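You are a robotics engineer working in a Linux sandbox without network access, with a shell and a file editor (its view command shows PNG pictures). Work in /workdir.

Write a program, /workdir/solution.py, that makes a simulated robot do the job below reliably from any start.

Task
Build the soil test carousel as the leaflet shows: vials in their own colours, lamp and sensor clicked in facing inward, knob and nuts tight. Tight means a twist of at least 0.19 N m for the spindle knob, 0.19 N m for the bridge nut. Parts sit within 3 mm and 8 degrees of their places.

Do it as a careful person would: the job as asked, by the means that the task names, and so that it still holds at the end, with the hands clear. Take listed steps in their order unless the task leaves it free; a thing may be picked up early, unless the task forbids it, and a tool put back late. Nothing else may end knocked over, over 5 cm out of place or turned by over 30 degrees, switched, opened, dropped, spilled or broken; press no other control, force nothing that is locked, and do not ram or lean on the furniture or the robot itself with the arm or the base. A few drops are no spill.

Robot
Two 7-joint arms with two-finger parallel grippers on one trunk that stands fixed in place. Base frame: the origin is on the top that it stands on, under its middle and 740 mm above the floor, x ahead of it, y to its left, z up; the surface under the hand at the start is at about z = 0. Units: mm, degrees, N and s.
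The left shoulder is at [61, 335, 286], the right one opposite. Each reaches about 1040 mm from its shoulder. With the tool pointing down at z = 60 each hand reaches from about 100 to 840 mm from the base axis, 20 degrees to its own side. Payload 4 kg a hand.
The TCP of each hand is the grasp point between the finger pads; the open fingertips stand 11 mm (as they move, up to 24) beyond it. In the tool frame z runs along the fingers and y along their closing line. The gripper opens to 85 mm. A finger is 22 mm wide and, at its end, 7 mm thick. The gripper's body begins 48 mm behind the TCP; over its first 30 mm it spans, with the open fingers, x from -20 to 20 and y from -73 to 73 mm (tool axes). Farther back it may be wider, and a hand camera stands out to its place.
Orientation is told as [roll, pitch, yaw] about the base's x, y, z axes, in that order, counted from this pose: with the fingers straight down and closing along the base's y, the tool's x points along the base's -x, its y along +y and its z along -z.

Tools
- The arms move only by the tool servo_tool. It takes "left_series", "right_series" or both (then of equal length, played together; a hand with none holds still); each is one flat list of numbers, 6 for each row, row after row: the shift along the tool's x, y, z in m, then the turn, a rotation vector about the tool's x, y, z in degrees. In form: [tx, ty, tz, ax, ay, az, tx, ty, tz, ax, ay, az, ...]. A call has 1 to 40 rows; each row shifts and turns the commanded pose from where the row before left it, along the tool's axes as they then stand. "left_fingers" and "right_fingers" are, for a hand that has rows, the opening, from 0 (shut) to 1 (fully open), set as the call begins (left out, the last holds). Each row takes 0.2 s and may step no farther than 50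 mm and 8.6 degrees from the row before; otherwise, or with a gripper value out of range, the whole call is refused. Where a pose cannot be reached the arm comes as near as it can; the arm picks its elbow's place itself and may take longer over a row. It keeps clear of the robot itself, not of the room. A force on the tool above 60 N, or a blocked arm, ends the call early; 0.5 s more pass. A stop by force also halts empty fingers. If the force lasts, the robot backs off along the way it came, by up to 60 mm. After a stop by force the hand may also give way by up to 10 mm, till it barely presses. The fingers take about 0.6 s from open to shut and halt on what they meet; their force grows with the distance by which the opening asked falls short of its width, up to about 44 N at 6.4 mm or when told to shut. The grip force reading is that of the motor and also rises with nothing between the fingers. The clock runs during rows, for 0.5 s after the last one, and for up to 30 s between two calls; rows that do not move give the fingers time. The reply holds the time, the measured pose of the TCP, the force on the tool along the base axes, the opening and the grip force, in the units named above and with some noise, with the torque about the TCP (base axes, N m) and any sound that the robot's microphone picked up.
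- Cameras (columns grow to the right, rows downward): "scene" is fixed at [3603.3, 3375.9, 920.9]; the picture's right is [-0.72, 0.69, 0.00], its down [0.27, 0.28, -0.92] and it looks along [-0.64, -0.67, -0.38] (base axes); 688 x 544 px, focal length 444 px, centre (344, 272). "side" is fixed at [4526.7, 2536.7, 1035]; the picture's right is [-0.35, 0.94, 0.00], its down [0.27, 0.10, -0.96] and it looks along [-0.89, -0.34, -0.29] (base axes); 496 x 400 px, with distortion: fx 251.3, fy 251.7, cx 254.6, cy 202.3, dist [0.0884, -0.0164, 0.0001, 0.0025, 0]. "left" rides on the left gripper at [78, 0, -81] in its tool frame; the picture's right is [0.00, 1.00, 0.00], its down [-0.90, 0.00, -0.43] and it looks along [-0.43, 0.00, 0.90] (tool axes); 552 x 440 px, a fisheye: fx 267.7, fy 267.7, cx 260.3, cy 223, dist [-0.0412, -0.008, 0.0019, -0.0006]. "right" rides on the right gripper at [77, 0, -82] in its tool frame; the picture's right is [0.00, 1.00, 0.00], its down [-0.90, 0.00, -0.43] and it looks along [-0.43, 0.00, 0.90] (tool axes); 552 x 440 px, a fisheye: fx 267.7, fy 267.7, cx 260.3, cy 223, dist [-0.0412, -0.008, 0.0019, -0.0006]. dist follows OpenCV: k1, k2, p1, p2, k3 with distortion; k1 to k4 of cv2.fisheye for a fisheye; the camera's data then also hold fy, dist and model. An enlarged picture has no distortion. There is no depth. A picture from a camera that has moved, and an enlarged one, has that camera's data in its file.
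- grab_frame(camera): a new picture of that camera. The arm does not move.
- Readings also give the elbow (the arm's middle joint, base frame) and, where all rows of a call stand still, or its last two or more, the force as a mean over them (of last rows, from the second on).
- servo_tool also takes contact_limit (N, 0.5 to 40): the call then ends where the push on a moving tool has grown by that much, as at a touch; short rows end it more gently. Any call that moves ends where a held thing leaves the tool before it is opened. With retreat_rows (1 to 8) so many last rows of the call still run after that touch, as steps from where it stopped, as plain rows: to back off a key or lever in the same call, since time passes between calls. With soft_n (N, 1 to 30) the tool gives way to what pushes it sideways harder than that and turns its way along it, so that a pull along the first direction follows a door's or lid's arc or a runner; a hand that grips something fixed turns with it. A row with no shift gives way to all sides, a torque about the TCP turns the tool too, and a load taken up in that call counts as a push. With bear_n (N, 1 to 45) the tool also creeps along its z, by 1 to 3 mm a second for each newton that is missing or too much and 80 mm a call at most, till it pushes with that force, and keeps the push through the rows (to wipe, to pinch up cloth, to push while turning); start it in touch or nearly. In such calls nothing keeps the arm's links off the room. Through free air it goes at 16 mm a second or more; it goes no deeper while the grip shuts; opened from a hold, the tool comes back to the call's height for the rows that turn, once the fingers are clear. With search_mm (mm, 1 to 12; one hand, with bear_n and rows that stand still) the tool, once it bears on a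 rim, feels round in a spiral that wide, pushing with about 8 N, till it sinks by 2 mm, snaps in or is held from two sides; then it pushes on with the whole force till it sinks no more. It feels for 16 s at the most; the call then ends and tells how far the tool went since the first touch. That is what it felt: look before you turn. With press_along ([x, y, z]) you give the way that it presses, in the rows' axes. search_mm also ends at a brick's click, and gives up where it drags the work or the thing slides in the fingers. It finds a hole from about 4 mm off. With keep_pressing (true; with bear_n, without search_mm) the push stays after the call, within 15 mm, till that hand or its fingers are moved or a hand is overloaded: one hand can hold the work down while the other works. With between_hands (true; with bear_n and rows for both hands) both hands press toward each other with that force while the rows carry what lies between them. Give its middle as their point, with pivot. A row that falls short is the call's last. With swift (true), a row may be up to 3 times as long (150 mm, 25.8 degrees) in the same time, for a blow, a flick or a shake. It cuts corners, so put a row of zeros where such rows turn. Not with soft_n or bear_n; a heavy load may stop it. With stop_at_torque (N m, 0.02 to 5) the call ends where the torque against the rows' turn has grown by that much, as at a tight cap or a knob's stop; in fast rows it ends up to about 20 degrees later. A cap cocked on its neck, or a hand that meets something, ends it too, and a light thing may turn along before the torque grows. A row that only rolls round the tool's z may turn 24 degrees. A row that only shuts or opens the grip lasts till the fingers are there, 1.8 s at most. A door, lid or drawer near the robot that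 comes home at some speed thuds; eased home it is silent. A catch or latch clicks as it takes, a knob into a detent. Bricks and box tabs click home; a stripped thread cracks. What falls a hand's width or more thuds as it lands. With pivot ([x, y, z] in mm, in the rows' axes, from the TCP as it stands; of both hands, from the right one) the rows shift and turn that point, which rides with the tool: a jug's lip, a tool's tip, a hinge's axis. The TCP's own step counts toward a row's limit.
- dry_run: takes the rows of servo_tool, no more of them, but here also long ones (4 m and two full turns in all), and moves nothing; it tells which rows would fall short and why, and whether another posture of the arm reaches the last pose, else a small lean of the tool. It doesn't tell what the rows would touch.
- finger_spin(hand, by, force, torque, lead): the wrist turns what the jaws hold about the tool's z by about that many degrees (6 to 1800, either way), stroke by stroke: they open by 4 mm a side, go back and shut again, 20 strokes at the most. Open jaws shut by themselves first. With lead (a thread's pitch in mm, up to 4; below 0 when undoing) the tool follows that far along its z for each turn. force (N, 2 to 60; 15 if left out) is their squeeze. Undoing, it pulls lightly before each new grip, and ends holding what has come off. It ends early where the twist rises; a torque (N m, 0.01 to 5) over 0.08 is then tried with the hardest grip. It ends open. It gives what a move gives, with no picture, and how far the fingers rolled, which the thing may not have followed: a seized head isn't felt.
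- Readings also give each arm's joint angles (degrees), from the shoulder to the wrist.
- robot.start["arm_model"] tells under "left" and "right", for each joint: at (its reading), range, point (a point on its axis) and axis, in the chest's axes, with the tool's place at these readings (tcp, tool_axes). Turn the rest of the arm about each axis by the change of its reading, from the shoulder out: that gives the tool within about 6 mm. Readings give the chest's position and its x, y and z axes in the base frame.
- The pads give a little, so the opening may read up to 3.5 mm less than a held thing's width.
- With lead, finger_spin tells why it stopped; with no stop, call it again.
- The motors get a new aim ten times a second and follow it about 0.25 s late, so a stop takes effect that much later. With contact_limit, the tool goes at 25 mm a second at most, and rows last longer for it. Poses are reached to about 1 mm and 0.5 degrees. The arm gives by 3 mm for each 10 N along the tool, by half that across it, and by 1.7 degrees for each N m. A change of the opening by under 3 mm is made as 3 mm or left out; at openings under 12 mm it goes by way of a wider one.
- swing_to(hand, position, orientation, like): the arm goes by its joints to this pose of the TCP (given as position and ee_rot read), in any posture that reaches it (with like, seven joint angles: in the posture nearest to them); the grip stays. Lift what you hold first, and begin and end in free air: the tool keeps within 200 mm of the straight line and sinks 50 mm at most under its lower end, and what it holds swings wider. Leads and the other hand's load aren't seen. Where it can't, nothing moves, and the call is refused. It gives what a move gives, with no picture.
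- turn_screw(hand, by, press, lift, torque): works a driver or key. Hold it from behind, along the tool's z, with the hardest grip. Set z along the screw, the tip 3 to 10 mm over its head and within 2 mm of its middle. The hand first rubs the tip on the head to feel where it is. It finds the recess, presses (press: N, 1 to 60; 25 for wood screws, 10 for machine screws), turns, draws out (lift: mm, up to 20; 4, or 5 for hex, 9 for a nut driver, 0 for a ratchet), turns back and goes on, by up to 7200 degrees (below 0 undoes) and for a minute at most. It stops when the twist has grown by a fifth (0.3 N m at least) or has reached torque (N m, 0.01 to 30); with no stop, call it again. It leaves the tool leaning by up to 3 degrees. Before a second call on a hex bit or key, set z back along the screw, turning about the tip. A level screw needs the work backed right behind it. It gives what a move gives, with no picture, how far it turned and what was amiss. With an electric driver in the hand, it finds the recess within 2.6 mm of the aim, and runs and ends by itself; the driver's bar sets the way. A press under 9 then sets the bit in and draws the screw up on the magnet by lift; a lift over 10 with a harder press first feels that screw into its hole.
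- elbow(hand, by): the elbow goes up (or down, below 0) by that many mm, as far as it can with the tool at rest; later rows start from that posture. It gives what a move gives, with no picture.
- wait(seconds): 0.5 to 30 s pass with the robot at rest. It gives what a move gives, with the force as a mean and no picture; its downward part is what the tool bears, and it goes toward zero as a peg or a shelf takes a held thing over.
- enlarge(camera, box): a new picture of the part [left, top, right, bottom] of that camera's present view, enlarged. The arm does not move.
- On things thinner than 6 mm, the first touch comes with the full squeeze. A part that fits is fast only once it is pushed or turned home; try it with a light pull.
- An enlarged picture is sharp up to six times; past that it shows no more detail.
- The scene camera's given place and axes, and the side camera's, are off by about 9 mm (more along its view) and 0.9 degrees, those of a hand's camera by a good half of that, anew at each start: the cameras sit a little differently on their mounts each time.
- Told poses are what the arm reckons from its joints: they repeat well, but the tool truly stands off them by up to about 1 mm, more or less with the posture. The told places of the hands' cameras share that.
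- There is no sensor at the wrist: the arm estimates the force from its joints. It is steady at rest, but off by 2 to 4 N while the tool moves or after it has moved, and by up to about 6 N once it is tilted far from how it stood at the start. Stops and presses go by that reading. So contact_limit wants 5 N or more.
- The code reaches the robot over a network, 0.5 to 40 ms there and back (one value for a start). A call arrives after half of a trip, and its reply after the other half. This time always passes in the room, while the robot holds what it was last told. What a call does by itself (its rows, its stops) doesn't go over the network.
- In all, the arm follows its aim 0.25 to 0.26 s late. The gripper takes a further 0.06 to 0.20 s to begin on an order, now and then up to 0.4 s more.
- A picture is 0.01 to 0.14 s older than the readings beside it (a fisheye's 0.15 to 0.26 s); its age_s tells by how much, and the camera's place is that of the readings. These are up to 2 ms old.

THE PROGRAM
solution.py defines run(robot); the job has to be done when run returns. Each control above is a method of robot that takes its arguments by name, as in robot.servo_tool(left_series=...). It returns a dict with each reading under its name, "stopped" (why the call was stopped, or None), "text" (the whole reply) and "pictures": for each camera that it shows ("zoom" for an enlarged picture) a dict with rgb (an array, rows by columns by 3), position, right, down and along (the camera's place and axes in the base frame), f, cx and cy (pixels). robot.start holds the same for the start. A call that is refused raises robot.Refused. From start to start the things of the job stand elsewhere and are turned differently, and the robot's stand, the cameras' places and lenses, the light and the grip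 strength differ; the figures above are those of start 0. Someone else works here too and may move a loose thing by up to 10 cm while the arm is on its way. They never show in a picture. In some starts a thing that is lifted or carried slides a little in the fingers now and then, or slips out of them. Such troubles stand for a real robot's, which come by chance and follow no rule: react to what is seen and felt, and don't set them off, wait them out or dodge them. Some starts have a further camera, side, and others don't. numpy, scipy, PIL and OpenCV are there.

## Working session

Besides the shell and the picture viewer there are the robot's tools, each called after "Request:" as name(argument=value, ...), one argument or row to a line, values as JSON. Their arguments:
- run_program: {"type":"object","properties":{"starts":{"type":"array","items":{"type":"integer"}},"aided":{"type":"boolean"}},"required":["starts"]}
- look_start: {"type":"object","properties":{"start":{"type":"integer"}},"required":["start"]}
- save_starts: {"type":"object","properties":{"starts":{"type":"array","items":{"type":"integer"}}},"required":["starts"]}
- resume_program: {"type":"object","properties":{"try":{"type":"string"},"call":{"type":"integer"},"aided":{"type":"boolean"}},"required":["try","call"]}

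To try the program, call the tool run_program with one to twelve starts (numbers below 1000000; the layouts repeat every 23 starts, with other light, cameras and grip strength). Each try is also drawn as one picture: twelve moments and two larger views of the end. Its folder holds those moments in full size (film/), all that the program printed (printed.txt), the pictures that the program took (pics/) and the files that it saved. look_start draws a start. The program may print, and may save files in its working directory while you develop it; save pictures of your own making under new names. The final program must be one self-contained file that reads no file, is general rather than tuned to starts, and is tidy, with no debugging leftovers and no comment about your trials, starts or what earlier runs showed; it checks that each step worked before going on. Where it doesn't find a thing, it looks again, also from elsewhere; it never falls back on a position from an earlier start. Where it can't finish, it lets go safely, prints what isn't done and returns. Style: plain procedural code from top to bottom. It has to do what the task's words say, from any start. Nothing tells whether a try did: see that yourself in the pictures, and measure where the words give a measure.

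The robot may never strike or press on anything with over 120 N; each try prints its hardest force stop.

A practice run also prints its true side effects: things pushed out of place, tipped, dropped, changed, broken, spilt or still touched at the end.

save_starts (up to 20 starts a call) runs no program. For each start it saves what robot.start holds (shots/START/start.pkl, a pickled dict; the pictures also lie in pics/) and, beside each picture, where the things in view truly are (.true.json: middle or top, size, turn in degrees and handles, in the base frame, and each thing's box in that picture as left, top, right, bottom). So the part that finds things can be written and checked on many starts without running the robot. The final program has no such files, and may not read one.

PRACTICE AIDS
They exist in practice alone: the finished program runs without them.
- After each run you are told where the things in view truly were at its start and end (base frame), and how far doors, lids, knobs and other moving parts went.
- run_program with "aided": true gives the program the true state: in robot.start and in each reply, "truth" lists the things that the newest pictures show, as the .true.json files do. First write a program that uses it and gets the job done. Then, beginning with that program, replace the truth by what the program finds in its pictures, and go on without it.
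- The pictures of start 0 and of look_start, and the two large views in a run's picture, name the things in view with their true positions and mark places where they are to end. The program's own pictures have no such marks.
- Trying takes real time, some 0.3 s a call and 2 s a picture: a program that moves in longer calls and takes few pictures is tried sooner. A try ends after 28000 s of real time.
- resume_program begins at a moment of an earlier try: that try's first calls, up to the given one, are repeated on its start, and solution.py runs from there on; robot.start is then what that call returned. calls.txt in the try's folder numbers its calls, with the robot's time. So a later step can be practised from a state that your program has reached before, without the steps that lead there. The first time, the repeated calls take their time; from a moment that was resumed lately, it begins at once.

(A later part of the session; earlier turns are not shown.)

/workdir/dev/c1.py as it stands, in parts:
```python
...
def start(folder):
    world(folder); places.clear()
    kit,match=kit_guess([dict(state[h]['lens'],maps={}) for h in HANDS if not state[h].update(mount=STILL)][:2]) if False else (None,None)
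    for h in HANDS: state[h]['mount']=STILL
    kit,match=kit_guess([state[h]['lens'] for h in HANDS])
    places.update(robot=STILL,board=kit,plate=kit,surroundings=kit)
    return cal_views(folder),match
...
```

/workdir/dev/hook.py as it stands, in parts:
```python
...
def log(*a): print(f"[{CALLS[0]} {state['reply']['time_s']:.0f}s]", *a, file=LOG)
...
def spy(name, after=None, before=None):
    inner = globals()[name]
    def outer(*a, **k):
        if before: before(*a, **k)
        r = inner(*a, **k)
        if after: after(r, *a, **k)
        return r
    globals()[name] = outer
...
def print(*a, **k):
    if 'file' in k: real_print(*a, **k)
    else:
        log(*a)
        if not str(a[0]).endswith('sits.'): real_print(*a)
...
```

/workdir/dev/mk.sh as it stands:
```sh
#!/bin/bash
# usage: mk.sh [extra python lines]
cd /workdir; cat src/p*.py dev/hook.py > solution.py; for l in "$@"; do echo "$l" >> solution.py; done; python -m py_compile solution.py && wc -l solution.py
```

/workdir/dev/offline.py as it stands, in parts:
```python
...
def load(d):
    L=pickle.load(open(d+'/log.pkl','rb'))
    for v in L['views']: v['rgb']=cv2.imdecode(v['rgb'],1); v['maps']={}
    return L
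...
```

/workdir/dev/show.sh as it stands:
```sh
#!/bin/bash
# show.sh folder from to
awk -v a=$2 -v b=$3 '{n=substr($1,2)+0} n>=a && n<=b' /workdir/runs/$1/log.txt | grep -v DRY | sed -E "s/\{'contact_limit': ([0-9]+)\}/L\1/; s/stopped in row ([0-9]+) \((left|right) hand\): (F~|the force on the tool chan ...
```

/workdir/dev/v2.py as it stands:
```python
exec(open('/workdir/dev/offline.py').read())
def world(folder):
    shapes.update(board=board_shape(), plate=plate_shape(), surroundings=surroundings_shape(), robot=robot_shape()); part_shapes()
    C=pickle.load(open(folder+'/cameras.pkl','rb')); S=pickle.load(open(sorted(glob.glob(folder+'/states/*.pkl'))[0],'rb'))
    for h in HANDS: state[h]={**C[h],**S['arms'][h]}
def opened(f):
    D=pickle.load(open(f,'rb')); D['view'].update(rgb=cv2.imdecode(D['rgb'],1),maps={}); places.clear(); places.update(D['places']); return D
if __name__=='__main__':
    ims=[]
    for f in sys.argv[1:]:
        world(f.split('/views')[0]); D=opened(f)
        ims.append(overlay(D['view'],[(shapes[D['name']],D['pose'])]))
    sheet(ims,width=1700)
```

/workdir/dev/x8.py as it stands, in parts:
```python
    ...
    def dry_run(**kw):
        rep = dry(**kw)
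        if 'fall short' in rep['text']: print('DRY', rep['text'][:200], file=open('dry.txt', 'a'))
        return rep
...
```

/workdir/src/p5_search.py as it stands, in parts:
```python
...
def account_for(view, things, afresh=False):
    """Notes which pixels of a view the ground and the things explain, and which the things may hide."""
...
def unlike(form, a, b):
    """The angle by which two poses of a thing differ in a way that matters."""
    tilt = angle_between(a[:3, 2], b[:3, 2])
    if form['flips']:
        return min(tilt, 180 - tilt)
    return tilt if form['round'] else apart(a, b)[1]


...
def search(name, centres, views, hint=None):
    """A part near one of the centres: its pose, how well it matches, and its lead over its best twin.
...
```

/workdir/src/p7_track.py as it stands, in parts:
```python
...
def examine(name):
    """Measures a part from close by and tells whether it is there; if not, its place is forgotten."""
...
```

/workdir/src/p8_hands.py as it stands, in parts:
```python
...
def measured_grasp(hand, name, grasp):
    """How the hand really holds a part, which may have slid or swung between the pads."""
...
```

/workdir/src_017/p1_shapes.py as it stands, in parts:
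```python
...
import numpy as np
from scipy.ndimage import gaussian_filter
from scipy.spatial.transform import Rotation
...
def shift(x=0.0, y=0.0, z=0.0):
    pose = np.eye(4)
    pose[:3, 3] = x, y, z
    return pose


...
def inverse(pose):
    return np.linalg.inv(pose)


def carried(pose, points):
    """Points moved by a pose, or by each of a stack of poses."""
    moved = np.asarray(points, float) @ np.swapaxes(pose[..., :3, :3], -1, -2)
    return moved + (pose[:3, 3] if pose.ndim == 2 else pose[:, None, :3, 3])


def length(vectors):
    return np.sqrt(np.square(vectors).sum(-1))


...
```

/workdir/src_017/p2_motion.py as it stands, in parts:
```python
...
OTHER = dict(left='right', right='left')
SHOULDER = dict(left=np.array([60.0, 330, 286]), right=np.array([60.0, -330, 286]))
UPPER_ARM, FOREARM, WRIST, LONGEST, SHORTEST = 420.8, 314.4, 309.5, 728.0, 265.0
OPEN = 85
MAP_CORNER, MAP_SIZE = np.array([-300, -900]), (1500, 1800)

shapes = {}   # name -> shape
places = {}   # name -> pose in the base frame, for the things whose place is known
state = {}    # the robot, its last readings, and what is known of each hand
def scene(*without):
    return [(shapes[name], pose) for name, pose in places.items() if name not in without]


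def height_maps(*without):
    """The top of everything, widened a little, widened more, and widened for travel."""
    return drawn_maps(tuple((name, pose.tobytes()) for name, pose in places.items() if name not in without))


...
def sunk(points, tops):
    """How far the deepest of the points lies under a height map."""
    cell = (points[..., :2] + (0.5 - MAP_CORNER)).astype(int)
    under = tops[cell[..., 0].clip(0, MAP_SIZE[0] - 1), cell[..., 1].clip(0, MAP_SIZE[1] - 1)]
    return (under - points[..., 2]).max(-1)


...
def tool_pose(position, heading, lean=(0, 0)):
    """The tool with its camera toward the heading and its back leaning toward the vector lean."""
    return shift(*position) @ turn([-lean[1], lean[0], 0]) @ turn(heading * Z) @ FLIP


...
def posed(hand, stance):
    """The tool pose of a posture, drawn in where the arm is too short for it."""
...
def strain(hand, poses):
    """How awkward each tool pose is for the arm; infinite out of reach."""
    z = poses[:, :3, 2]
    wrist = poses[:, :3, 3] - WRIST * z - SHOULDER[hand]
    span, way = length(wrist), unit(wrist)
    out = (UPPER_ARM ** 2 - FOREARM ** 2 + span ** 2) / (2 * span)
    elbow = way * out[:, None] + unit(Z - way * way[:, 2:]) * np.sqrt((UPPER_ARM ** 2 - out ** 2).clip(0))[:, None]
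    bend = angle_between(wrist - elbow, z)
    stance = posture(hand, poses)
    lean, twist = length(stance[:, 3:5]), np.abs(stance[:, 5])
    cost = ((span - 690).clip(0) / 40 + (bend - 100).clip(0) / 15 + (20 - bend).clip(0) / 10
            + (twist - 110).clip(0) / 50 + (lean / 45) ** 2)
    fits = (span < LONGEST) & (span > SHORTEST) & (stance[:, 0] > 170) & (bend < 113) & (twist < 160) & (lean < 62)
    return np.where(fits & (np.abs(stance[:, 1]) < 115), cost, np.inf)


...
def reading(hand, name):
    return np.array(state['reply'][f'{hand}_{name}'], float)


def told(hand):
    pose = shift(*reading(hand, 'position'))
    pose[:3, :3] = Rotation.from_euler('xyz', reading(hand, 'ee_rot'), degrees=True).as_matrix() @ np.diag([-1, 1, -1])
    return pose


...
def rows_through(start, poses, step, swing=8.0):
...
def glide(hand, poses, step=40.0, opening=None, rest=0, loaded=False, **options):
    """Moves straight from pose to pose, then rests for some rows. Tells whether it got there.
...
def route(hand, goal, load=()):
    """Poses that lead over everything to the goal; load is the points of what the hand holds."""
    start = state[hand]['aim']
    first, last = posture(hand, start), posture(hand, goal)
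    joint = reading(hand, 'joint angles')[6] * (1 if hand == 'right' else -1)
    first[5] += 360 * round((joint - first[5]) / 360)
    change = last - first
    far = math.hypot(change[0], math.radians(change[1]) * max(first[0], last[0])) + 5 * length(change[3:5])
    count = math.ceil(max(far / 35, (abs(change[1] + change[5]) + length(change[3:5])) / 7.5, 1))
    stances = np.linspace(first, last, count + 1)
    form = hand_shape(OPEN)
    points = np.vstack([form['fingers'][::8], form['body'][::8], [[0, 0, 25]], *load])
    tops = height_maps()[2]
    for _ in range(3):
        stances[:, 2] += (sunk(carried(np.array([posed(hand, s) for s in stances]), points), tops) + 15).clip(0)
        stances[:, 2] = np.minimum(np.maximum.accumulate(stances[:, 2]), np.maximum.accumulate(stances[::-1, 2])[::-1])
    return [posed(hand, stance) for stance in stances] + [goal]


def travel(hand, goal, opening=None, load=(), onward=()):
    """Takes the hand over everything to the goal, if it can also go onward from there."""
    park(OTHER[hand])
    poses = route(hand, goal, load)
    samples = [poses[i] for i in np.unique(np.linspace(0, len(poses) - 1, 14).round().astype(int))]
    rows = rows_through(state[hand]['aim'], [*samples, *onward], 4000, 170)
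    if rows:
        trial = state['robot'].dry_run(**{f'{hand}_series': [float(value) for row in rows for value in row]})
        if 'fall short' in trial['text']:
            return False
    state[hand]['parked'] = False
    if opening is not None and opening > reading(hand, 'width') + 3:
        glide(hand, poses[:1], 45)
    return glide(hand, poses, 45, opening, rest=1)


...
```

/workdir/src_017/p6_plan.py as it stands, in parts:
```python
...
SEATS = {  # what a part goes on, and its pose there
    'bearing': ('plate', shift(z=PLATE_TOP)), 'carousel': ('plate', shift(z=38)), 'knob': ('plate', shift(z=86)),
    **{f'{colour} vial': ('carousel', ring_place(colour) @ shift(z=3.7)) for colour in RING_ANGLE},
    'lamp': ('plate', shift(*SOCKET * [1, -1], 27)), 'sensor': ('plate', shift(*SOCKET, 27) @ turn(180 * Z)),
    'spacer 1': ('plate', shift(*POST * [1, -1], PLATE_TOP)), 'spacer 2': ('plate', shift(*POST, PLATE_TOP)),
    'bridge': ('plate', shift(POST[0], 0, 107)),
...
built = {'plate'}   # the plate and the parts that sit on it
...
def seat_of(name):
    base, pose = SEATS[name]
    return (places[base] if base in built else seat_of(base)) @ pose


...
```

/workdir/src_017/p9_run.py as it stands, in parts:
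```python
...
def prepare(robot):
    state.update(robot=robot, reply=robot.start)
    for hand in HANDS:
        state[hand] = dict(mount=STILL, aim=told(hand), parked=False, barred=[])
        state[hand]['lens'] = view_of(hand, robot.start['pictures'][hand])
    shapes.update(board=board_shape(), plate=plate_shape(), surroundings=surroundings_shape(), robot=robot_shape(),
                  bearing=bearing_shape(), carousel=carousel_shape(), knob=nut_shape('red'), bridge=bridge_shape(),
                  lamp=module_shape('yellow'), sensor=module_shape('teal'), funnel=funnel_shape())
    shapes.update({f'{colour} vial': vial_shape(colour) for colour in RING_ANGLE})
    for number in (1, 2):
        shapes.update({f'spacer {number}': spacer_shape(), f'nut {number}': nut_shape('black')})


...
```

```bash
cd /workdir; awk '{n=substr($1,2)+0} n>=600 && n<=1185' runs/017_start0/log.txt | grep -v "DRY\|grasp sensor\|BAR" | sed -E 's/ +/ /g' | cut -c1-250 | head -30; grep DRY runs/017_start0/log.txt | grep left | awk 'NR%45==1' | cut -c1-260 | sed -E 's/row 1, 2, 3, .* \(row/(row/'; python - <<'EOF'
import pickle,numpy as np
S=pickle.load(open('/workdir/shots/0/start.pkl','rb'))
for h in ('left','right'):
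    m=S['arm_model'][h]
    print(h,m if not isinstance(m,dict) else {k:v for k,v in m.items()})
EOF
```

```text
[616 1130s] r {'contact_limit': 7} [ 76. 385.8 34.6] [-0.3, 37.8, -39.8] F [-0.7, -1.0, -0.7] w 52.2 stopped in row 11 (right hand): the force on the tool changed by as much as was asked; the commanded pose now 
[617 1134s] r {'contact_limit': 7} [ 76. 385.6 34.6] [-0.3, 37.8, -39.8] F [-0.3, -0.4, -0.4] w 52.2 stopped in row 3 (right hand): F~ 
[643 1138s] FIND ['sensor'] [110.64 264.78 15.98]
[661 1138s] search sensor 0 None [0 0] 0.0
[721 1138s] search sensor 0 None [0 0] 0.0
[724 1138s] r {} [ 75.1 386. 164.7] [-0.2, 37.8, -39.8] F [1.0, -0.8, -2.3] w 60.7 right hand out of reach, approached as far as the arm can: row 3 (row 3: the arm would meet the other arm; short by 21.0 mm and 0.0 degrees)
[732 1156s] r {} [ 75.2 385.8 165.2] [-0.3, 37.8, -39.8] F [0.6, -0.5, -2.4] w 60.7 right hand out of reach, approached as far as the arm can: row 1 (row 1: the arm would meet the other arm; short by 37.0 mm and 0.0 degrees)
[734 1157s] r {} [ 75.1 385.8 165.2] [-0.3, 37.8, -39.8] F [0.7, -0.5, -2.4] w 60.7 right hand out of reach, approached as far as the arm can: row 1 (row 1: the arm would meet the other arm; short by 38.0 mm and 0.0 degrees)
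[737 1157s] r {} [ 75.1 385.8 165.1] [-0.3, 37.8, -39.8] F [0.7, -0.6, -2.4] w 60.7 right hand out of reach, approached as far as the arm can: row 1 (row 1: the arm would meet the other arm; short by 38.0 mm and 0.0 degrees)
[739 1158s] r {} [ 75.1 385.8 165.1] [-0.3, 37.8, -39.8] F [0.7, -0.6, -2.4] w 60.7 right hand out of reach, approached as far as the arm can: row 1 (row 1: the arm would meet the other arm; short by 38.0 mm and 0.0 degrees)
[741 1159s] r {} [ 75.1 385.8 165.2] [-0.3, 37.8, -39.8] F [0.7, -0.6, -2.4] w 60.7 right hand out of reach, approached as far as the arm can: row 1 (row 1: the arm would meet the other arm; short by 38.0 mm and 0.0 degrees)
[743 1160s] r {} [ 75.1 385.8 165.1] [-0.3, 37.8, -39.8] F [0.7, -0.5, -2.3] w 60.7 right hand out of reach, approached as far as the arm can: row 1 (row 1: the arm would meet the other arm; short by 38.0 mm and 0.0 degrees)
[745 1160s] r {} [ 75.1 385.8 165.1] [-0.3, 37.8, -39.8] F [0.7, -0.5, -2.4] w 60.7 right hand out of reach, approached as far as the arm can: row 1 (row 1: the arm would meet the other arm; short by 38.0 mm and 0.0 degrees)
[747 1161s] r {} [ 75.1 385.8 165.1] [-0.3, 37.8, -39.8] F [0.7, -0.6, -2.3] w 60.7 right hand out of reach, approached as far as the arm can: row 1 (row 1: the arm would meet the other arm; short by 38.0 mm and 0.0 degrees)
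[749 1162s] r {} [ 75.1 385.8 165.1] [-0.3, 37.8, -39.8] F [0.7, -0.6, -2.4] w 60.7 right hand out of reach, approached as far as the arm can: row 1 (row 1: the arm would meet the other arm; short by 38.0 mm and 0.0 degrees)
[751 1163s] r {} [ 75.1 385.8 165.1] [-0.3, 37.8, -39.8] F [0.7, -0.5, -2.3] w 60.7 right hand out of reach, approached as far as the arm can: row 1 (row 1: the arm would meet the other arm; short by 38.0 mm and 0.0 degrees)
[753 1163s] r {} [ 75.1 385.8 165.1] [-0.3, 37.8, -39.8] F [0.7, -0.5, -2.4] w 60.7 right hand out of reach, approached as far as the arm can: row 1 (row 1: the arm would meet the other arm; short by 38.0 mm and 0.0 degrees)
[755 1164s] r {} [ 75.1 385.8 165.2] [-0.3, 37.8, -39.8] F [0.6, -0.5, -2.4] w 60.7 right hand out of reach, approached as far as the arm can: row 1 (row 1: the arm would meet the other arm; short by 38.0 mm and 0.0 degrees)
[757 1165s] r {} [ 75.1 385.8 165.1] [-0.3, 37.8, -39.8] F [0.7, -0.5, -2.4] w 60.7 right hand out of reach, approached as far as the arm can: row 1 (row 1: the arm would meet the other arm; short by 38.0 mm and 0.0 degrees)
[759 1166s] r {} [ 75.1 385.8 165.2] [-0.3, 37.8, -39.8] F [0.7, -0.5, -2.4] w 60.7 right hand out of reach, approached as far as the arm can: row 1 (row 1: the arm would meet the other arm; short by 38.0 mm and 0.0 degrees)
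[775 1166s] r {} [ 75.1 385.8 165.1] [-0.3, 37.8, -39.8] F [0.7, -0.6, -2.4] w 60.7 right hand out of reach, approached as far as the arm can: row 1 (row 1: the arm would meet the other arm; short by 38.0 mm and 0.0 degrees)
[777 1167s] r {} [ 75.1 385.8 165.1] [-0.3, 37.8, -39.8] F [0.7, -0.5, -2.4] w 60.7 right hand out of reach, approached as far as the arm can: row 1 (row 1: the arm would meet the other arm; short by 38.0 mm and 0.0 degrees)
[779 1168s] r {} [ 75.1 385.8 165.1] [-0.3, 37.8, -39.8] F [0.7, -0.5, -2.4] w 60.7 right hand out of reach, approached as far as the arm can: row 1 (row 1: the arm would meet the other arm; short by 38.0 mm and 0.0 degrees)
[781 1169s] r {} [ 75.1 385.8 165.1] [-0.3, 37.8, -39.8] F [0.7, -0.5, -2.4] w 60.7 right hand out of reach, approached as far as the arm can: row 1 (row 1: the arm would meet the other arm; short by 38.0 mm and 0.0 degrees)
[785 1170s] r {} [ 75.1 385.8 165.1] [-0.3, 37.8, -39.8] F [0.7, -0.5, -2.4] w 60.7 right hand out of reach, approached as far as the arm can: row 1 (row 1: the arm would meet the other arm; short by 38.0 mm and 0.0 degrees)
[787 1170s] r {} [ 75.1 385.8 165.1] [-0.3, 37.8, -39.8] F [0.7, -0.5, -2.3] w 60.7 right hand out of reach, approached as far as the arm can: row 1 (row 1: the arm would meet the other arm; short by 38.0 mm and 0.0 degrees)
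[789 1171s] r {} [ 75.1 385.8 165.1] [-0.3, 37.8, -39.8] F [0.8, -0.5, -2.4] w 60.7 right hand out of reach, approached as far as the arm can: row 1 (row 1: the arm would meet the other arm; short by 38.0 mm and 0.0 degrees)
[791 1172s] r {} [ 75.1 385.8 165.1] [-0.3, 37.8, -39.8] F [0.7, -0.5, -2.4] w 60.7 right hand out of reach, approached as far as the arm can: row 1 (row 1: the arm would meet the other arm; short by 38.0 mm and 0.0 degrees)
[807 1173s] r {} [ 75.1 385.8 165.1] [-0.3, 37.8, -39.8] F [0.8, -0.5, -2.4] w 60.7 right hand out of reach, approached as far as the arm can: row 1 (row 1: the arm would meet the other arm; short by 38.0 mm and 0.0 degrees)
[814 1174s] r {} [ 75.1 385.8 165.1] [-0.3, 37.8, -39.8] F [0.8, -0.5, -2.4] w 60.7 right hand out of reach, approached as far as the arm can: row 1 (row 1: the arm would meet the other arm; short by 38.0 mm and 0.0 degrees)
[733 1157s] DRY left hand would fall short: row 9, 10, 11, 12, 13 (row 9: the arm would meet the other arm; short by 55.0 mm and 9.0 degrees; another posture of the arm reaches the last pose)
[944 1201s] DRY left hand would fall short: (row 1: joint 3, 6 at its end (1 is at the shoulder); short by 29.0 mm and 3.0 degrees; another posture of the arm reaches the last pose)
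[989 1201s] DRY left hand would fall short: (row 1: joint 3, 6 at its end (1 is at the shoulder); short by 56.0 mm and 10.0 degrees; another posture of the arm reaches the last pose)
[1034 1201s] DRY left hand would fall short: (row 1: joint 3, 6 at its end (1 is at the shoulder); short by 54.0 mm and 6.0 degrees; another posture of the arm reaches the last pose)
[1079 1201s] DRY left hand would fall short: (row 1: joint 3, 6 at its end (1 is at the shoulder); short by 36.0 mm and 10.0 degrees; another posture of the arm reaches the last pose)
[1124 1201s] DRY left hand would fall short: (row 1: joint 3, 6 at its end (1 is at the shoulder); short by 15.0 mm and 2.0 degrees; another posture of the arm reaches the last pose)
left {'at': [16.01, 10.65, 52.09, 94.89, -8.52, 78.59, -142.74], 'range': [[-175.0, 175.0], [-126.0, 126.0], [-175.0, 175.0], [2.0, 145.0], [-175.0, 175.0], [-117.0, 117.0], [-175.0, 175.0]], 'point': [[60.0, 330.0, -128.3], [61.5, 335.2, 0.0], [100.6, 330.6, 206.8], [141.7, 314.7, 412.6], [307.9, 433.4, 370.6], [390.6, 496.2, 349.8], [390.8, 496.2, 182.3]], 'axis': [[0.0, 0.0, -1.0], [0.2758, 0.9612, 0.0], [0.1777, -0.051, 0.9828], [-0.5758, 0.8045, 0.1458], [0.78, 0.594, -0.1969], [-0.6057, 0.7957, 0.0006], [0.0003, 0.001, -1.0]], 'slides': [False, False, False, False, False, False, False], 'tcp': [390.8, 496.3, 40.3], 'tool_axes': [[-1.0, -0.0003, -0.0003], [-0.0003, 1.0, 0.001], [0.0003, 0.001, -1.0]]}
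right {'at': [47.6, 21.72, 0.61, 77.45, -0.19, 80.79, 132.99], 'range': [[-175.0, 175.0], [-126.0, 126.0], [-175.0, 175.0], [2.0, 145.0], [-175.0, 175.0], [-117.0, 117.0], [-175.0, 175.0]], 'point': [[60.0, -330.0, -128.3], [64.0, -333.6, 0.0], [121.2, -280.4, 195.5], [169.0, -218.6, 390.9], [304.7, -63.8, 357.7], [375.9, 12.8, 340.8], [375.9, 12.9, 173.3]], 'axis': [[0.0, 0.0, 1.0], [-0.7385, 0.6743, 0.0], [-0.2495, -0.2733, -0.929], [-0.7317, 0.6816, -0.0039], [-0.6733, -0.722, 0.1593], [-0.7314, 0.682, -0.0007], [-0.001, 0.0, 1.0]], 'slides': [False, False, False, False, False, False, False], 'tcp': [376.0, 13.0, 31.3], 'tool_axes': [[-1.0, 0.0002, -0.001], [0.0002, 1.0, 0.0001], [0.001, 0.0, -1.0]]}
```

View /workdir/runs/017_start0/film.png

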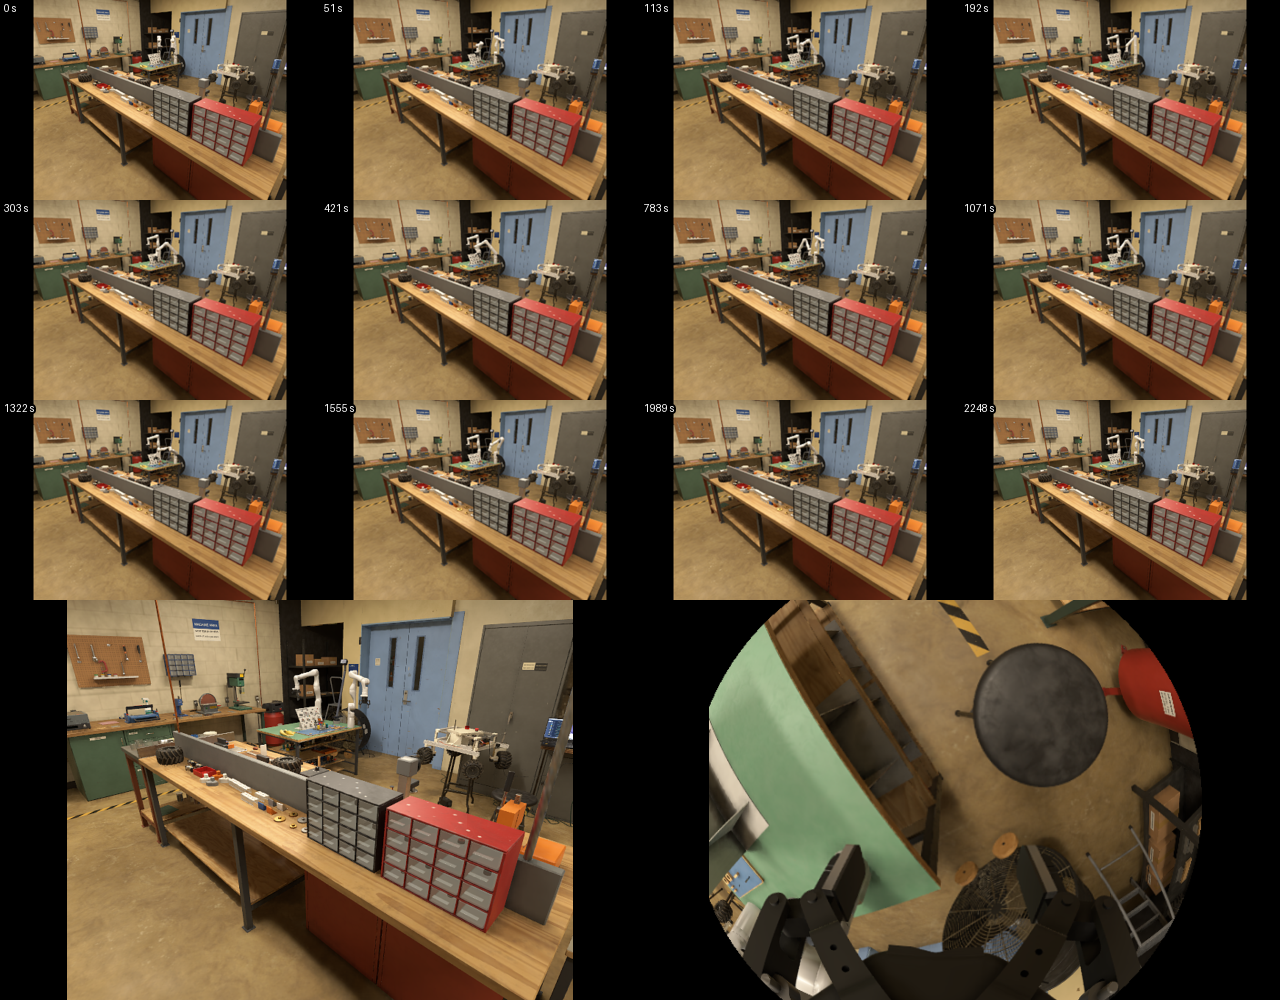

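```bash
cd /workdir; python - <<'EOF'
s=open('src/p2_motion.py').read()
s=s.replace("""    fits = (span < LONGEST) & (span > SHORTEST) & (stance[:, 0] > 170) & (bend < 113) & (twist < 160) & (lean < 62)
    return np.where(fits & (np.abs(stance[:, 1]) < 115), cost, np.inf)
""","""    beside = length((poses[:, :3, 3] - 100 * z - SHOULDER[OTHER[hand]])[:, :2])
    fits = (span < LONGEST) & (span > SHORTEST) & (stance[:, 0] > 170) & (bend < 113) & (twist < 160) & (lean < 62)
    return np.where(fits & (np.abs(stance[:, 1]) < 115) & (beside > 200), cost + (300 - beside).clip(0) / 100, np.inf)
""")
s=s.replace("""    tops = height_maps()[2]
    for _ in range(3):""","""    tops = np.maximum(height_maps()[0], height_maps('robot')[2])
    for _ in range(3):""")
open('src/p2_motion.py','w').write(s)
EOF
cat > dev/e1.py <<'EOF'
def probe_grasp(tag):
    def f(*a):
        move=a[-1]
        if 'spacer' in move['name']:
            log(tag); glide(move['hand'],[],rest=2); measured_grasp(move['hand'],move['name'],move['grasp'])
    return f
spy('close_on',probe_grasp('closed')); spy('deliver',None,probe_grasp('lifted'))
spy('travel',lambda r,hand,*a,**k: log('  joints',hand,r,reading(hand,'joint angles').round()))
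EOF
dev/mk.sh "RESUME=('/workdir/runs/017_start6',762)" "UNTIL='spacer 1'" "$(cat dev/e1.py)"
```

```text
1855 solution.py
```

Request:
resume_program(
  try="017_start6",
  call=762,
)

```text
start 6: the program ran to its end; ended at 1518 s after 102 calls; force stops 0; side effects: none; picture: runs/018_start6/film.png
truly, at the start (base frame, mm): spindle bearing middle [654.0, -157.0, 17.0], turned 4.0 degrees; vial carousel middle [413.0, -206.0, 35.0], turned -21.0 degrees; red vial middle [409.0, 260.0, 37.0], turned 157.0 degrees; orange vial middle [470.0, 394.0, 26.0], turned -177.0 degrees; yellow vial middle [520.0, 198.0, 37.0], turned 92.0 degrees; green vial middle [580.0, 318.0, 37.0], turned -115.0 degrees; blue vial middle [417.0, 133.0, 37.0], turned 94.0 degrees; purple vial middle [526.0, 163.0, 37.0], turned -149.0 degrees; long spacer middle [400.0, -315.0, 52.0], turned 90.0 degrees; long spacer middle [400.0, 315.0, 52.0], turned 90.0 degrees; funnel bridge middle [475.0, 228.0, 29.0], turned 90.0 degrees; feed funnel middle [367.0, 158.0, 37.0], turned -178.0 degrees; spindle knob middle [625.0, 6.0, 23.0], turned -46.0 degrees; test lamp middle [649.0, -351.0, 26.0], turned -64.0 degrees; colour sensor middle [616.0, 396.0, 16.0], turned 136.0 degrees; bridge nut middle [601.0, -255.0, 23.0], turned -33.0 degrees
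truly, at the end (base frame, mm): spindle bearing middle [488.0, 0.0, 32.0], turned -67.0 degrees; vial carousel middle [489.0, 0.0, 62.0], turned 89.0 degrees; red vial middle [450.0, 1.0, 68.0], turned -108.0 degrees; orange vial middle [471.0, 34.0, 68.0], turned -147.0 degrees; yellow vial middle [509.0, 34.0, 68.0], turned 73.0 degrees; green vial middle [528.0, -1.0, 68.0], turned -58.0 degrees; blue vial middle [507.0, -34.0, 68.0], turned -104.0 degrees; purple vial middle [468.0, -34.0, 68.0], turned 143.0 degrees; long spacer middle [449.0, -75.0, 67.0], turned -149.0 degrees; long spacer middle [449.0, 74.0, 67.0], turned 163.0 degrees; funnel bridge middle [475.0, 228.0, 29.0], turned 90.0 degrees; feed funnel middle [367.0, 158.0, 37.0], turned -178.0 degrees; spindle knob middle [488.0, 0.0, 98.0], turned 179.0 degrees; test lamp middle [514.0, -76.0, 53.0], turned 90.0 degrees; colour sensor middle [514.0, 75.0, 53.0], turned 90.0 degrees; bridge nut middle [601.0, -255.0, 23.0], turned -33.0 degrees
calls 864 time 1518.4 cpu 28
```

```bash
cd /workdir; dev/show.sh 018_start6 762 2000 150 | grep -v "search\|follow_plate" | head -70
```

```text
[762 1348s] MOVE spacer 1 right seat cost 0.5 lean 0/0 w18/33 grasp [ 0. 0. 53.4] from (-88.6,-314.6,9.7 t0.0) to (-38.8,-74.0,26.0 t0.0) cpu 8
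[764 1359s] joints right True [ -4. 19. -8. 121. 4. 40. 48.]
[765 1359s] fit drift_of 56/94 d [-0.42 -1.15 -0.05] rot [-0.1 0.3 -0.1]
[766 1359s] r L10 [ -90.7 -314. 87.7] [-0.1, 0.2, -125.9] F [-2.2, 0.3, -1.5] w 33.1 
[767 1361s] r L8 [ -90.5 -314.4 62.9] [-0.4, -0.1, -125.9] F [1.4, 2.1, -0.5] w 33.1 
[771 1366s] r {} [ -89.9 -314.2 63.3] [-0.3, -0.1, -125.9] F [0.5, 1.7, -0.4] w 18.0 
[771 1368s] closed
[773 1368s] grasp spacer 1 51/110 x-1.1 y-0.2 z-0.3 a1.4
[774 1371s] lifted
[776 1372s] grasp spacer 1 55/110 x-1.0 y0.0 z-0.3 a1.4
[778 1375s] joints right True [ 33. 28. 0. 93. 0. 60. -16.]
[780 1376s] grasp spacer 1 56/110 x0.7 y0.1 z-1.4 a-5.6
[782 1379s] joints right True [ 22. 30. 7. 117. -4. 29. -12.]
[784 1380s] grasp spacer 1 54/110 x0.4 y-0.3 z-0.0 a-0.0
[786 1382s] r L5 [ -33.2 -220.1 63.3] [0.1, 5.4, 179.8] F [-1.4, 1.4, -0.4] w 18.0 STOP12
[787 1385s] r L5 [ -33.5 -220.5 63.3] [-0.4, 5.9, -179.8] F [-0.3, 0.4, 0.4] w 18.0 STOP3
[792 1392s] joints right True [ 22. 19. 7. 110. -3. 51. -14.]
[795 1396s] joints right True [ 24. 19. -12. 115. 35. 48. 61.]
[796 1396s] MOVE spacer 1 right seat cost 0.5 lean 0/0 w18/33 grasp [ 0. 0. 53.4] from (-31.2,-220.3,11.0 t0.0) to (-38.8,-74.0,26.0 t0.0) cpu 18
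[798 1409s] joints right True [ 37. 28. 30. 108. -18. 48. -91.]
[799 1409s] fit drift_of 75/109 d [ 0.41 0.03 -0.03] rot [-0. -0. -0.]
[800 1409s] r L10 [ -31.3 -220.9 89.2] [0.2, 0.2, 86.4] F [-0.7, -1.6, -0.5] w 33.1 
[801 1412s] r L8 [ -31.1 -220.7 63.5] [0.2, 0.3, 86.5] F [-0.5, 1.1, -0.4] w 33.1 
[803 1415s] r {} [ -30.9 -220.5 64.6] [0.2, 0.2, 86.5] F [0.4, 0.1, 0.1] w 18.0 
[803 1416s] closed
[805 1417s] grasp spacer 1 41/97 x-0.3 y-0.5 z-0.1 a0.6
[806 1419s] lifted
[808 1420s] grasp spacer 1 43/103 x-0.5 y-0.5 z-0.1 a0.3
[810 1426s] joints right True [ 22. 29. -17. 92. 10. 60. 36.]
[812 1427s] grasp spacer 1 58/110 x-0.7 y-0.1 z-0.0 a0.5
[813 1427s] fit seen_goal 118/194 d [-0.25 -0.93 -0.03] rot [-0. -0. 0.2]
[813 1427s] goal (-40.0,-73.9,26.0 t0.0)
[815 1429s] r L7 [-40.5 -73.5 101.2] [0.1, -0.4, -102.5] F [-1.0, 0.9, -1.1] w 18.0 
[816 1437s] r L7 [-40.6 -73.5 79.5] [0.1, -0.4, -102.5] F [0.6, 2.1, 1.7] w 18.0 STOP13
[817 1440s] r L7 [-40.2 -73.4 79.5] [0.0, -0.4, -102.5] F [0.4, 0.8, -0.7] w 18.0 STOP3
[817 1442s] insert spacer 1 True (-40.4,-74.1,26.1 t0.1)
[822 1448s] joints right True [ 15. 27. -21. 96. 11. 59. 50.]
[825 1452s] joints right True [ 19. 33. 1. 87. -21. 72. -39.]
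[826 1452s] misfit spacer 1 [ 0.6 -0.4 0. ]
[826 1452s] The spacer 1 sits.
[826 1452s] MOVE spacer 2 right seat cost 0.6 lean 10/10 w18/33 grasp [-2.5 0. 53.2] from (-86.3,316.2,10.2 t0.0) to (-38.8,74.0,26.0 t0.0) cpu 25
[828 1462s] joints right True [ 59. 61. -10. 39. 8. 71. 1.]
[829 1462s] fit drift_of 48/90 d [-1.44 -0.51 -0.28] rot [-0.2 0.5 0.1]
[830 1462s] r L10 [-88.7 313. 87.4] [-0.3, 9.7, -114.0] F [-1.9, 1.5, -0.7] w 32.8 
[831 1465s] r L8 [-88.5 313. 63.1] [-0.3, 9.8, -114.0] F [-1.7, 1.1, 1.7] w 32.8 
[836 1470s] r {} [-88.5 313.2 63.1] [0.2, 10.0, -113.9] F [0.4, 0.4, -0.7] w 18.0 
[836 1472s] closed
[838 1473s] grasp spacer 2 50/110 x-0.7 y-0.0 z-0.1 a0.9
[839 1475s] lifted
[841 1476s] grasp spacer 2 54/110 x-0.9 y-0.0 z-0.1 a0.9
[843 1480s] joints right True [ 23. 44. -34. 70. 14. 71. 84.]
[845 1481s] grasp spacer 2 52/110 x0.8 y-0.2 z-1.9 a2.9
[846 1481s] fit seen_goal 68/137 d [-0.69 -0.93 -0.13] rot [-0. -0. 0.]
[846 1481s] goal (-38.9,72.9,26.0 t0.0)
[852 1486s] r L7 [-38. 72.9 98.4] [0.0, 7.1, -42.6] F [1.8, 1.2, 0.5] w 18.0 
[853 1495s] r L7 [-38.7 73. 78.1] [0.0, 7.1, -42.6] F [-1.9, 0.4, 0.1] w 18.0 STOP13
[854 1498s] r L7 [-38.2 72.8 78.3] [0.0, 7.1, -42.7] F [-1.3, 0.8, 0.2] w 18.0 STOP3
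[854 1499s] insert spacer 2 True (-40.1,74.3,27.0 t0.1)
[859 1505s] joints right True [ 27. 44. -32. 68. 23. 73. 92.]
[862 1510s] joints right True [ 33. 54. -9. 46. -7. 98. -10.]
[863 1510s] misfit spacer 2 [ 0.3 -0.3 0. ]
[863 1510s] The spacer 2 sits.
```

```bash
cd /workdir; python - <<'EOF'
s=open('src/p2_motion.py').read()
s=s.replace("""        stances[:, 2] += (sunk(carried(np.array([posed(hand, s) for s in stances]), points), tops) + 15).clip(0)
        stances[:, 2] = np.minimum(np.maximum.accumulate(stances[:, 2]), np.maximum.accumulate(stances[::-1, 2])[::-1])
""","""        lowest = stances[:, 2] + sunk(carried(np.array([posed(hand, s) for s in stances]), points), tops) + 15
        heights = np.maximum(stances[:, 2], maximum_filter1d(lowest, 5))
        stances[:, 2] = np.minimum(np.maximum.accumulate(heights), np.maximum.accumulate(heights[::-1])[::-1])
""")
a=s.index('def travel(')
s=s[:a]+'''def within_reach(hand, poses):
    """Whether the arm could go through the poses from where it is."""
    series = [float(value) for row in rows_through(state[hand]['aim'], poses, 4000, 170) for value in row]
    try:
        return not series or 'fall short' not in state['robot'].dry_run(**{f'{hand}_series': series})['text']
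    except state['robot'].Refused:
        return False


def travel(hand, goal, opening=None, load=(), onward=()):
    """Takes the hand over everything to the goal, if it can also go onward from there."""
    arm = state[hand]
    park(OTHER[hand])
    if arm['balked'] > 2 and not load:
        park(hand)
    poses = route(hand, goal, load)
    samples = [poses[i] for i in np.unique(np.linspace(0, len(poses) - 1, 14).round().astype(int))]
    if not within_reach(hand, [*samples, *onward]):
        arm['balked'] += 1
        return False
    arm.update(parked=False, balked=0)
    if opening is not None and opening > reading(hand, 'width') + 3:
        glide(hand, poses[:1], 45)
    return glide(hand, poses, 45, opening, rest=1)


def park(hand):
    """Lifts the hand away to its own side, and untangles the arm if it has wound itself up."""
    arm, side = state[hand], 1 if hand == 'left' else -1
    goal = tool_pose(SHOULDER[hand] + [130, 330 * side, 30], 30 * side)
    if arm['parked']:
        return
    arm['parked'] = glide(hand, route(hand, goal), 45)
    if not arm['parked']:
        glide(hand, [arm['aim'] @ shift(z=-120)], 20)
        arm['parked'] = glide(hand, route(hand, goal), 45)
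    wound = np.abs(reading(hand, 'joint angles')[[2, 4]]).max() > 60
    if (wound or not arm['parked']) and told(hand)[2, 3] > 250:
        try:
            state['reply'] = state['robot'].swing_to(hand=hand, position=goal[:3, 3].tolist(), like=PARKED_JOINTS,
                                                     orientation=[0, 0, -150 * side])
            arm.update(aim=told(hand), parked=not state['reply']['stopped'])
        except state['robot'].Refused:
            pass
'''
s=s.replace("OPEN = 85\n","PARKED_JOINTS = [-68, 10, 0, 95, 0, 70, 38]\nOPEN = 85\n")
open('src/p2_motion.py','w').write(s)
s=open('src/p1_shapes.py').read()
s=s.replace("from scipy.ndimage import gaussian_filter","from scipy.ndimage import gaussian_filter, maximum_filter1d")
open('src/p1_shapes.py','w').write(s)
s=open('src/p9_run.py').read()
s=s.replace("parked=False, barred=[])","parked=False, balked=0, barred=[])")
open('src/p9_run.py','w').write(s)
EOF
cat > dev/s1.py <<'EOF'
__name__='x'
exec(open('/workdir/dev/v2.py').read())
import collections
for folder in sys.argv[1:]:
    world(folder); groups=collections.OrderedDict()
    for f in sorted(glob.glob(folder+'/views/*examine.pkl')):
        D=pickle.load(open(f,'rb'))
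        P=D['places']; n=D['name']
        if D['found'] is not None and n in SEATS and 'plate' in P and length((inverse(P['plate'])@D['found'])[:2,3])<90 and D['found'][2,3]>20: groups.setdefault(n,[]).append(f)
    for n,tests in [('bearing',['carousel']),('carousel',['knob','red vial','blue vial']),('knob',['green vial','orange vial']),('lamp',['spacer 1']),('sensor',['spacer 2']),('spacer 1',['spacer 1','nut 1']),('spacer 2',['spacer 2','bridge']),('bridge',['nut 1','nut 2','funnel']),('nut 1',['nut 1']),('nut 2',['nut 2'])]:
        if n not in groups: continue
        Ds=[opened(f) for f in groups[n][-2:]]; views=[D['view'] for D in Ds]
        places[n]=Ds[-1]['found']; built.clear(); built.add('plate')
        for t in tests:
            keep=places.pop(t,None)
            for v in views: account_for(v,scene(t),True)
            seat=seat_of(t); c=carried(seat,shapes[t]['centre'])
            found,m,lead=search(t,[c],views,seat)
            print(folder[-6:],n,'| test',t,'TRUE' if t==n else 'empty',np.round(m,2),None if found is None else (carried(found,shapes[t]['centre'])-c).round(1),None if found is None else round(unlike(shapes[t],found,seat)))
            if keep is not None: places[t]=keep
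EOF
OMP_NUM_THREADS=1 timeout 550 python dev/s1.py runs/017_start6 runs/017_start1 runs/017_start0
```

```text
start6 bearing | test carousel empty [-0.11  0.08] [-2.7  1.6 -5.3] 1
start6 carousel | test knob empty [-0.25  0.22] [ 1.  -2.   2.9] 4
start6 carousel | test red vial empty [-0.19  0.17] [ 2.3 -3.6 -0.8] 13
start6 carousel | test blue vial empty [-0.21  0.23] [ 0.6 -4.4  3.1] 5
start6 knob | test green vial empty [-0.19  0.22] [-0.9  1.3 -4.3] 0
start6 knob | test orange vial empty [-0.2   0.18] [ 3.3 -2.3 -8.4] 0
start6 lamp | test spacer 1 empty [0 0] None None
start6 sensor | test spacer 2 empty [0 0] None None
start6 spacer 1 | test spacer 1 TRUE [0.07 0.54] [ 0.   0.5 -0.1] 0
start6 spacer 1 | test nut 1 empty [-0.64  0.13] [-0.7  0.2 -1.7] 0
start6 spacer 2 | test spacer 2 TRUE [0.   0.55] [ 0.4 -0.4 -0.8] 0
start6 spacer 2 | test bridge empty [0 0] None None
start6 bridge | test nut 1 empty [-0.42  0.18] [ 0.  -0.5  2.1] 5
start6 bridge | test nut 2 empty [-0.21  0.24] [-0.   0.1 -2.2] 0
start6 bridge | test funnel empty [-0.36  0.12] [0.5 0.9 3.1] 0
start6 nut 1 | test nut 1 TRUE [0.19 0.46] [0.  0.5 0.8] 0
start6 nut 2 | test nut 2 TRUE [0.12 0.45] [-0.3 -0.4 -0.5] 0
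start1 bearing | test carousel empty [-0.13  0.1 ] [-1.3  2.5 -7.4] 0
start1 carousel | test knob empty [-0.25  0.19] [ 0.2  1.5 -0.8] 0
start1 carousel | test red vial empty [-0.16  0.16] [ 0.8 -2.5 -4.9] 0
start1 carousel | test blue vial empty [-0.19  0.24] [ 0.3 -2.6 -3.5] 9
start1 knob | test green vial empty [-0.18  0.24] [-0.7  1.7 -4.7] 2
start1 knob | test orange vial empty [-0.19  0.23] [ 2.2 -4.2 -7.3] 5
start1 lamp | test spacer 1 empty [0 0] None None
start1 sensor | test spacer 2 empty [0 0] None None
start1 spacer 1 | test spacer 1 TRUE [0.07 0.52] [-0.4 -0.5  0.2] 0
start1 spacer 1 | test nut 1 empty [-0.38  0.17] [ 0.1  0.6 -1.6] 0
start1 spacer 2 | test spacer 2 TRUE [0.04 0.51] [ 0.1 -0.6 -0.8] 0
start1 spacer 2 | test bridge empty [0 0] None None
start1 bridge | test nut 1 empty [-0.37  0.19] [-1.   0.7  3.5] 0
start1 bridge | test nut 2 empty [-0.29  0.2 ] [0.1 1.6 0.7] 7
start1 bridge | test funnel empty [-0.37  0.16] [-0.1  0.2  7.5] 0
start1 nut 1 | test nut 1 TRUE [0.13 0.43] [0.5 0.6 0.4] 0
start1 nut 2 | test nut 2 TRUE [0.02 0.44] [ 0.  -0.3  0.1] 1
start0 bearing | test carousel empty [-0.11  0.08] [-3.4 -0.8 -4. ] 4
start0 carousel | test knob empty [-0.25  0.24] [-0.3  0.9 -1.5] 0
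start0 carousel | test red vial empty [-0.2   0.15] [ 2.2 -2.2  2.7] 0
start0 carousel | test blue vial empty [-0.21  0.23] [ 0.1 -1.  -4.4] 0
start0 knob | test green vial empty [0 0] None None
start0 knob | test orange vial empty [-0.21  0.19] [1.6 2.  0.1] 0
start0 lamp | test spacer 1 empty [0 0] None None
start0 sensor | test spacer 2 empty [0 0] None None
start0 spacer 1 | test spacer 1 TRUE [0.04 0.52] [-0.5  0.3  0.6] 0
start0 spacer 1 | test nut 1 empty [-0.29  0.19] [-0.   2.8  0.7] 0
start0 spacer 2 | test spacer 2 TRUE [-0.06  0.51] [ 0.4 -0.2  1.1] 0
start0 spacer 2 | test bridge empty [0 0] None None
start0 bridge | test nut 1 empty [-0.35  0.16] [-2.3  0.3  2.3] 0
start0 bridge | test nut 2 empty [-0.24  0.23] [ 2.1 -0.5  4.4] 6
start0 bridge | test funnel empty [-0.24  0.16] [ 0.7 -0.8  0.1] 0
start0 nut 1 | test nut 1 TRUE [0.06 0.38] [0.5 0.1 1.1] 0
start0 nut 2 | test nut 2 TRUE [0.21 0.47] [ 0.  -0.2  0.9] 0
```

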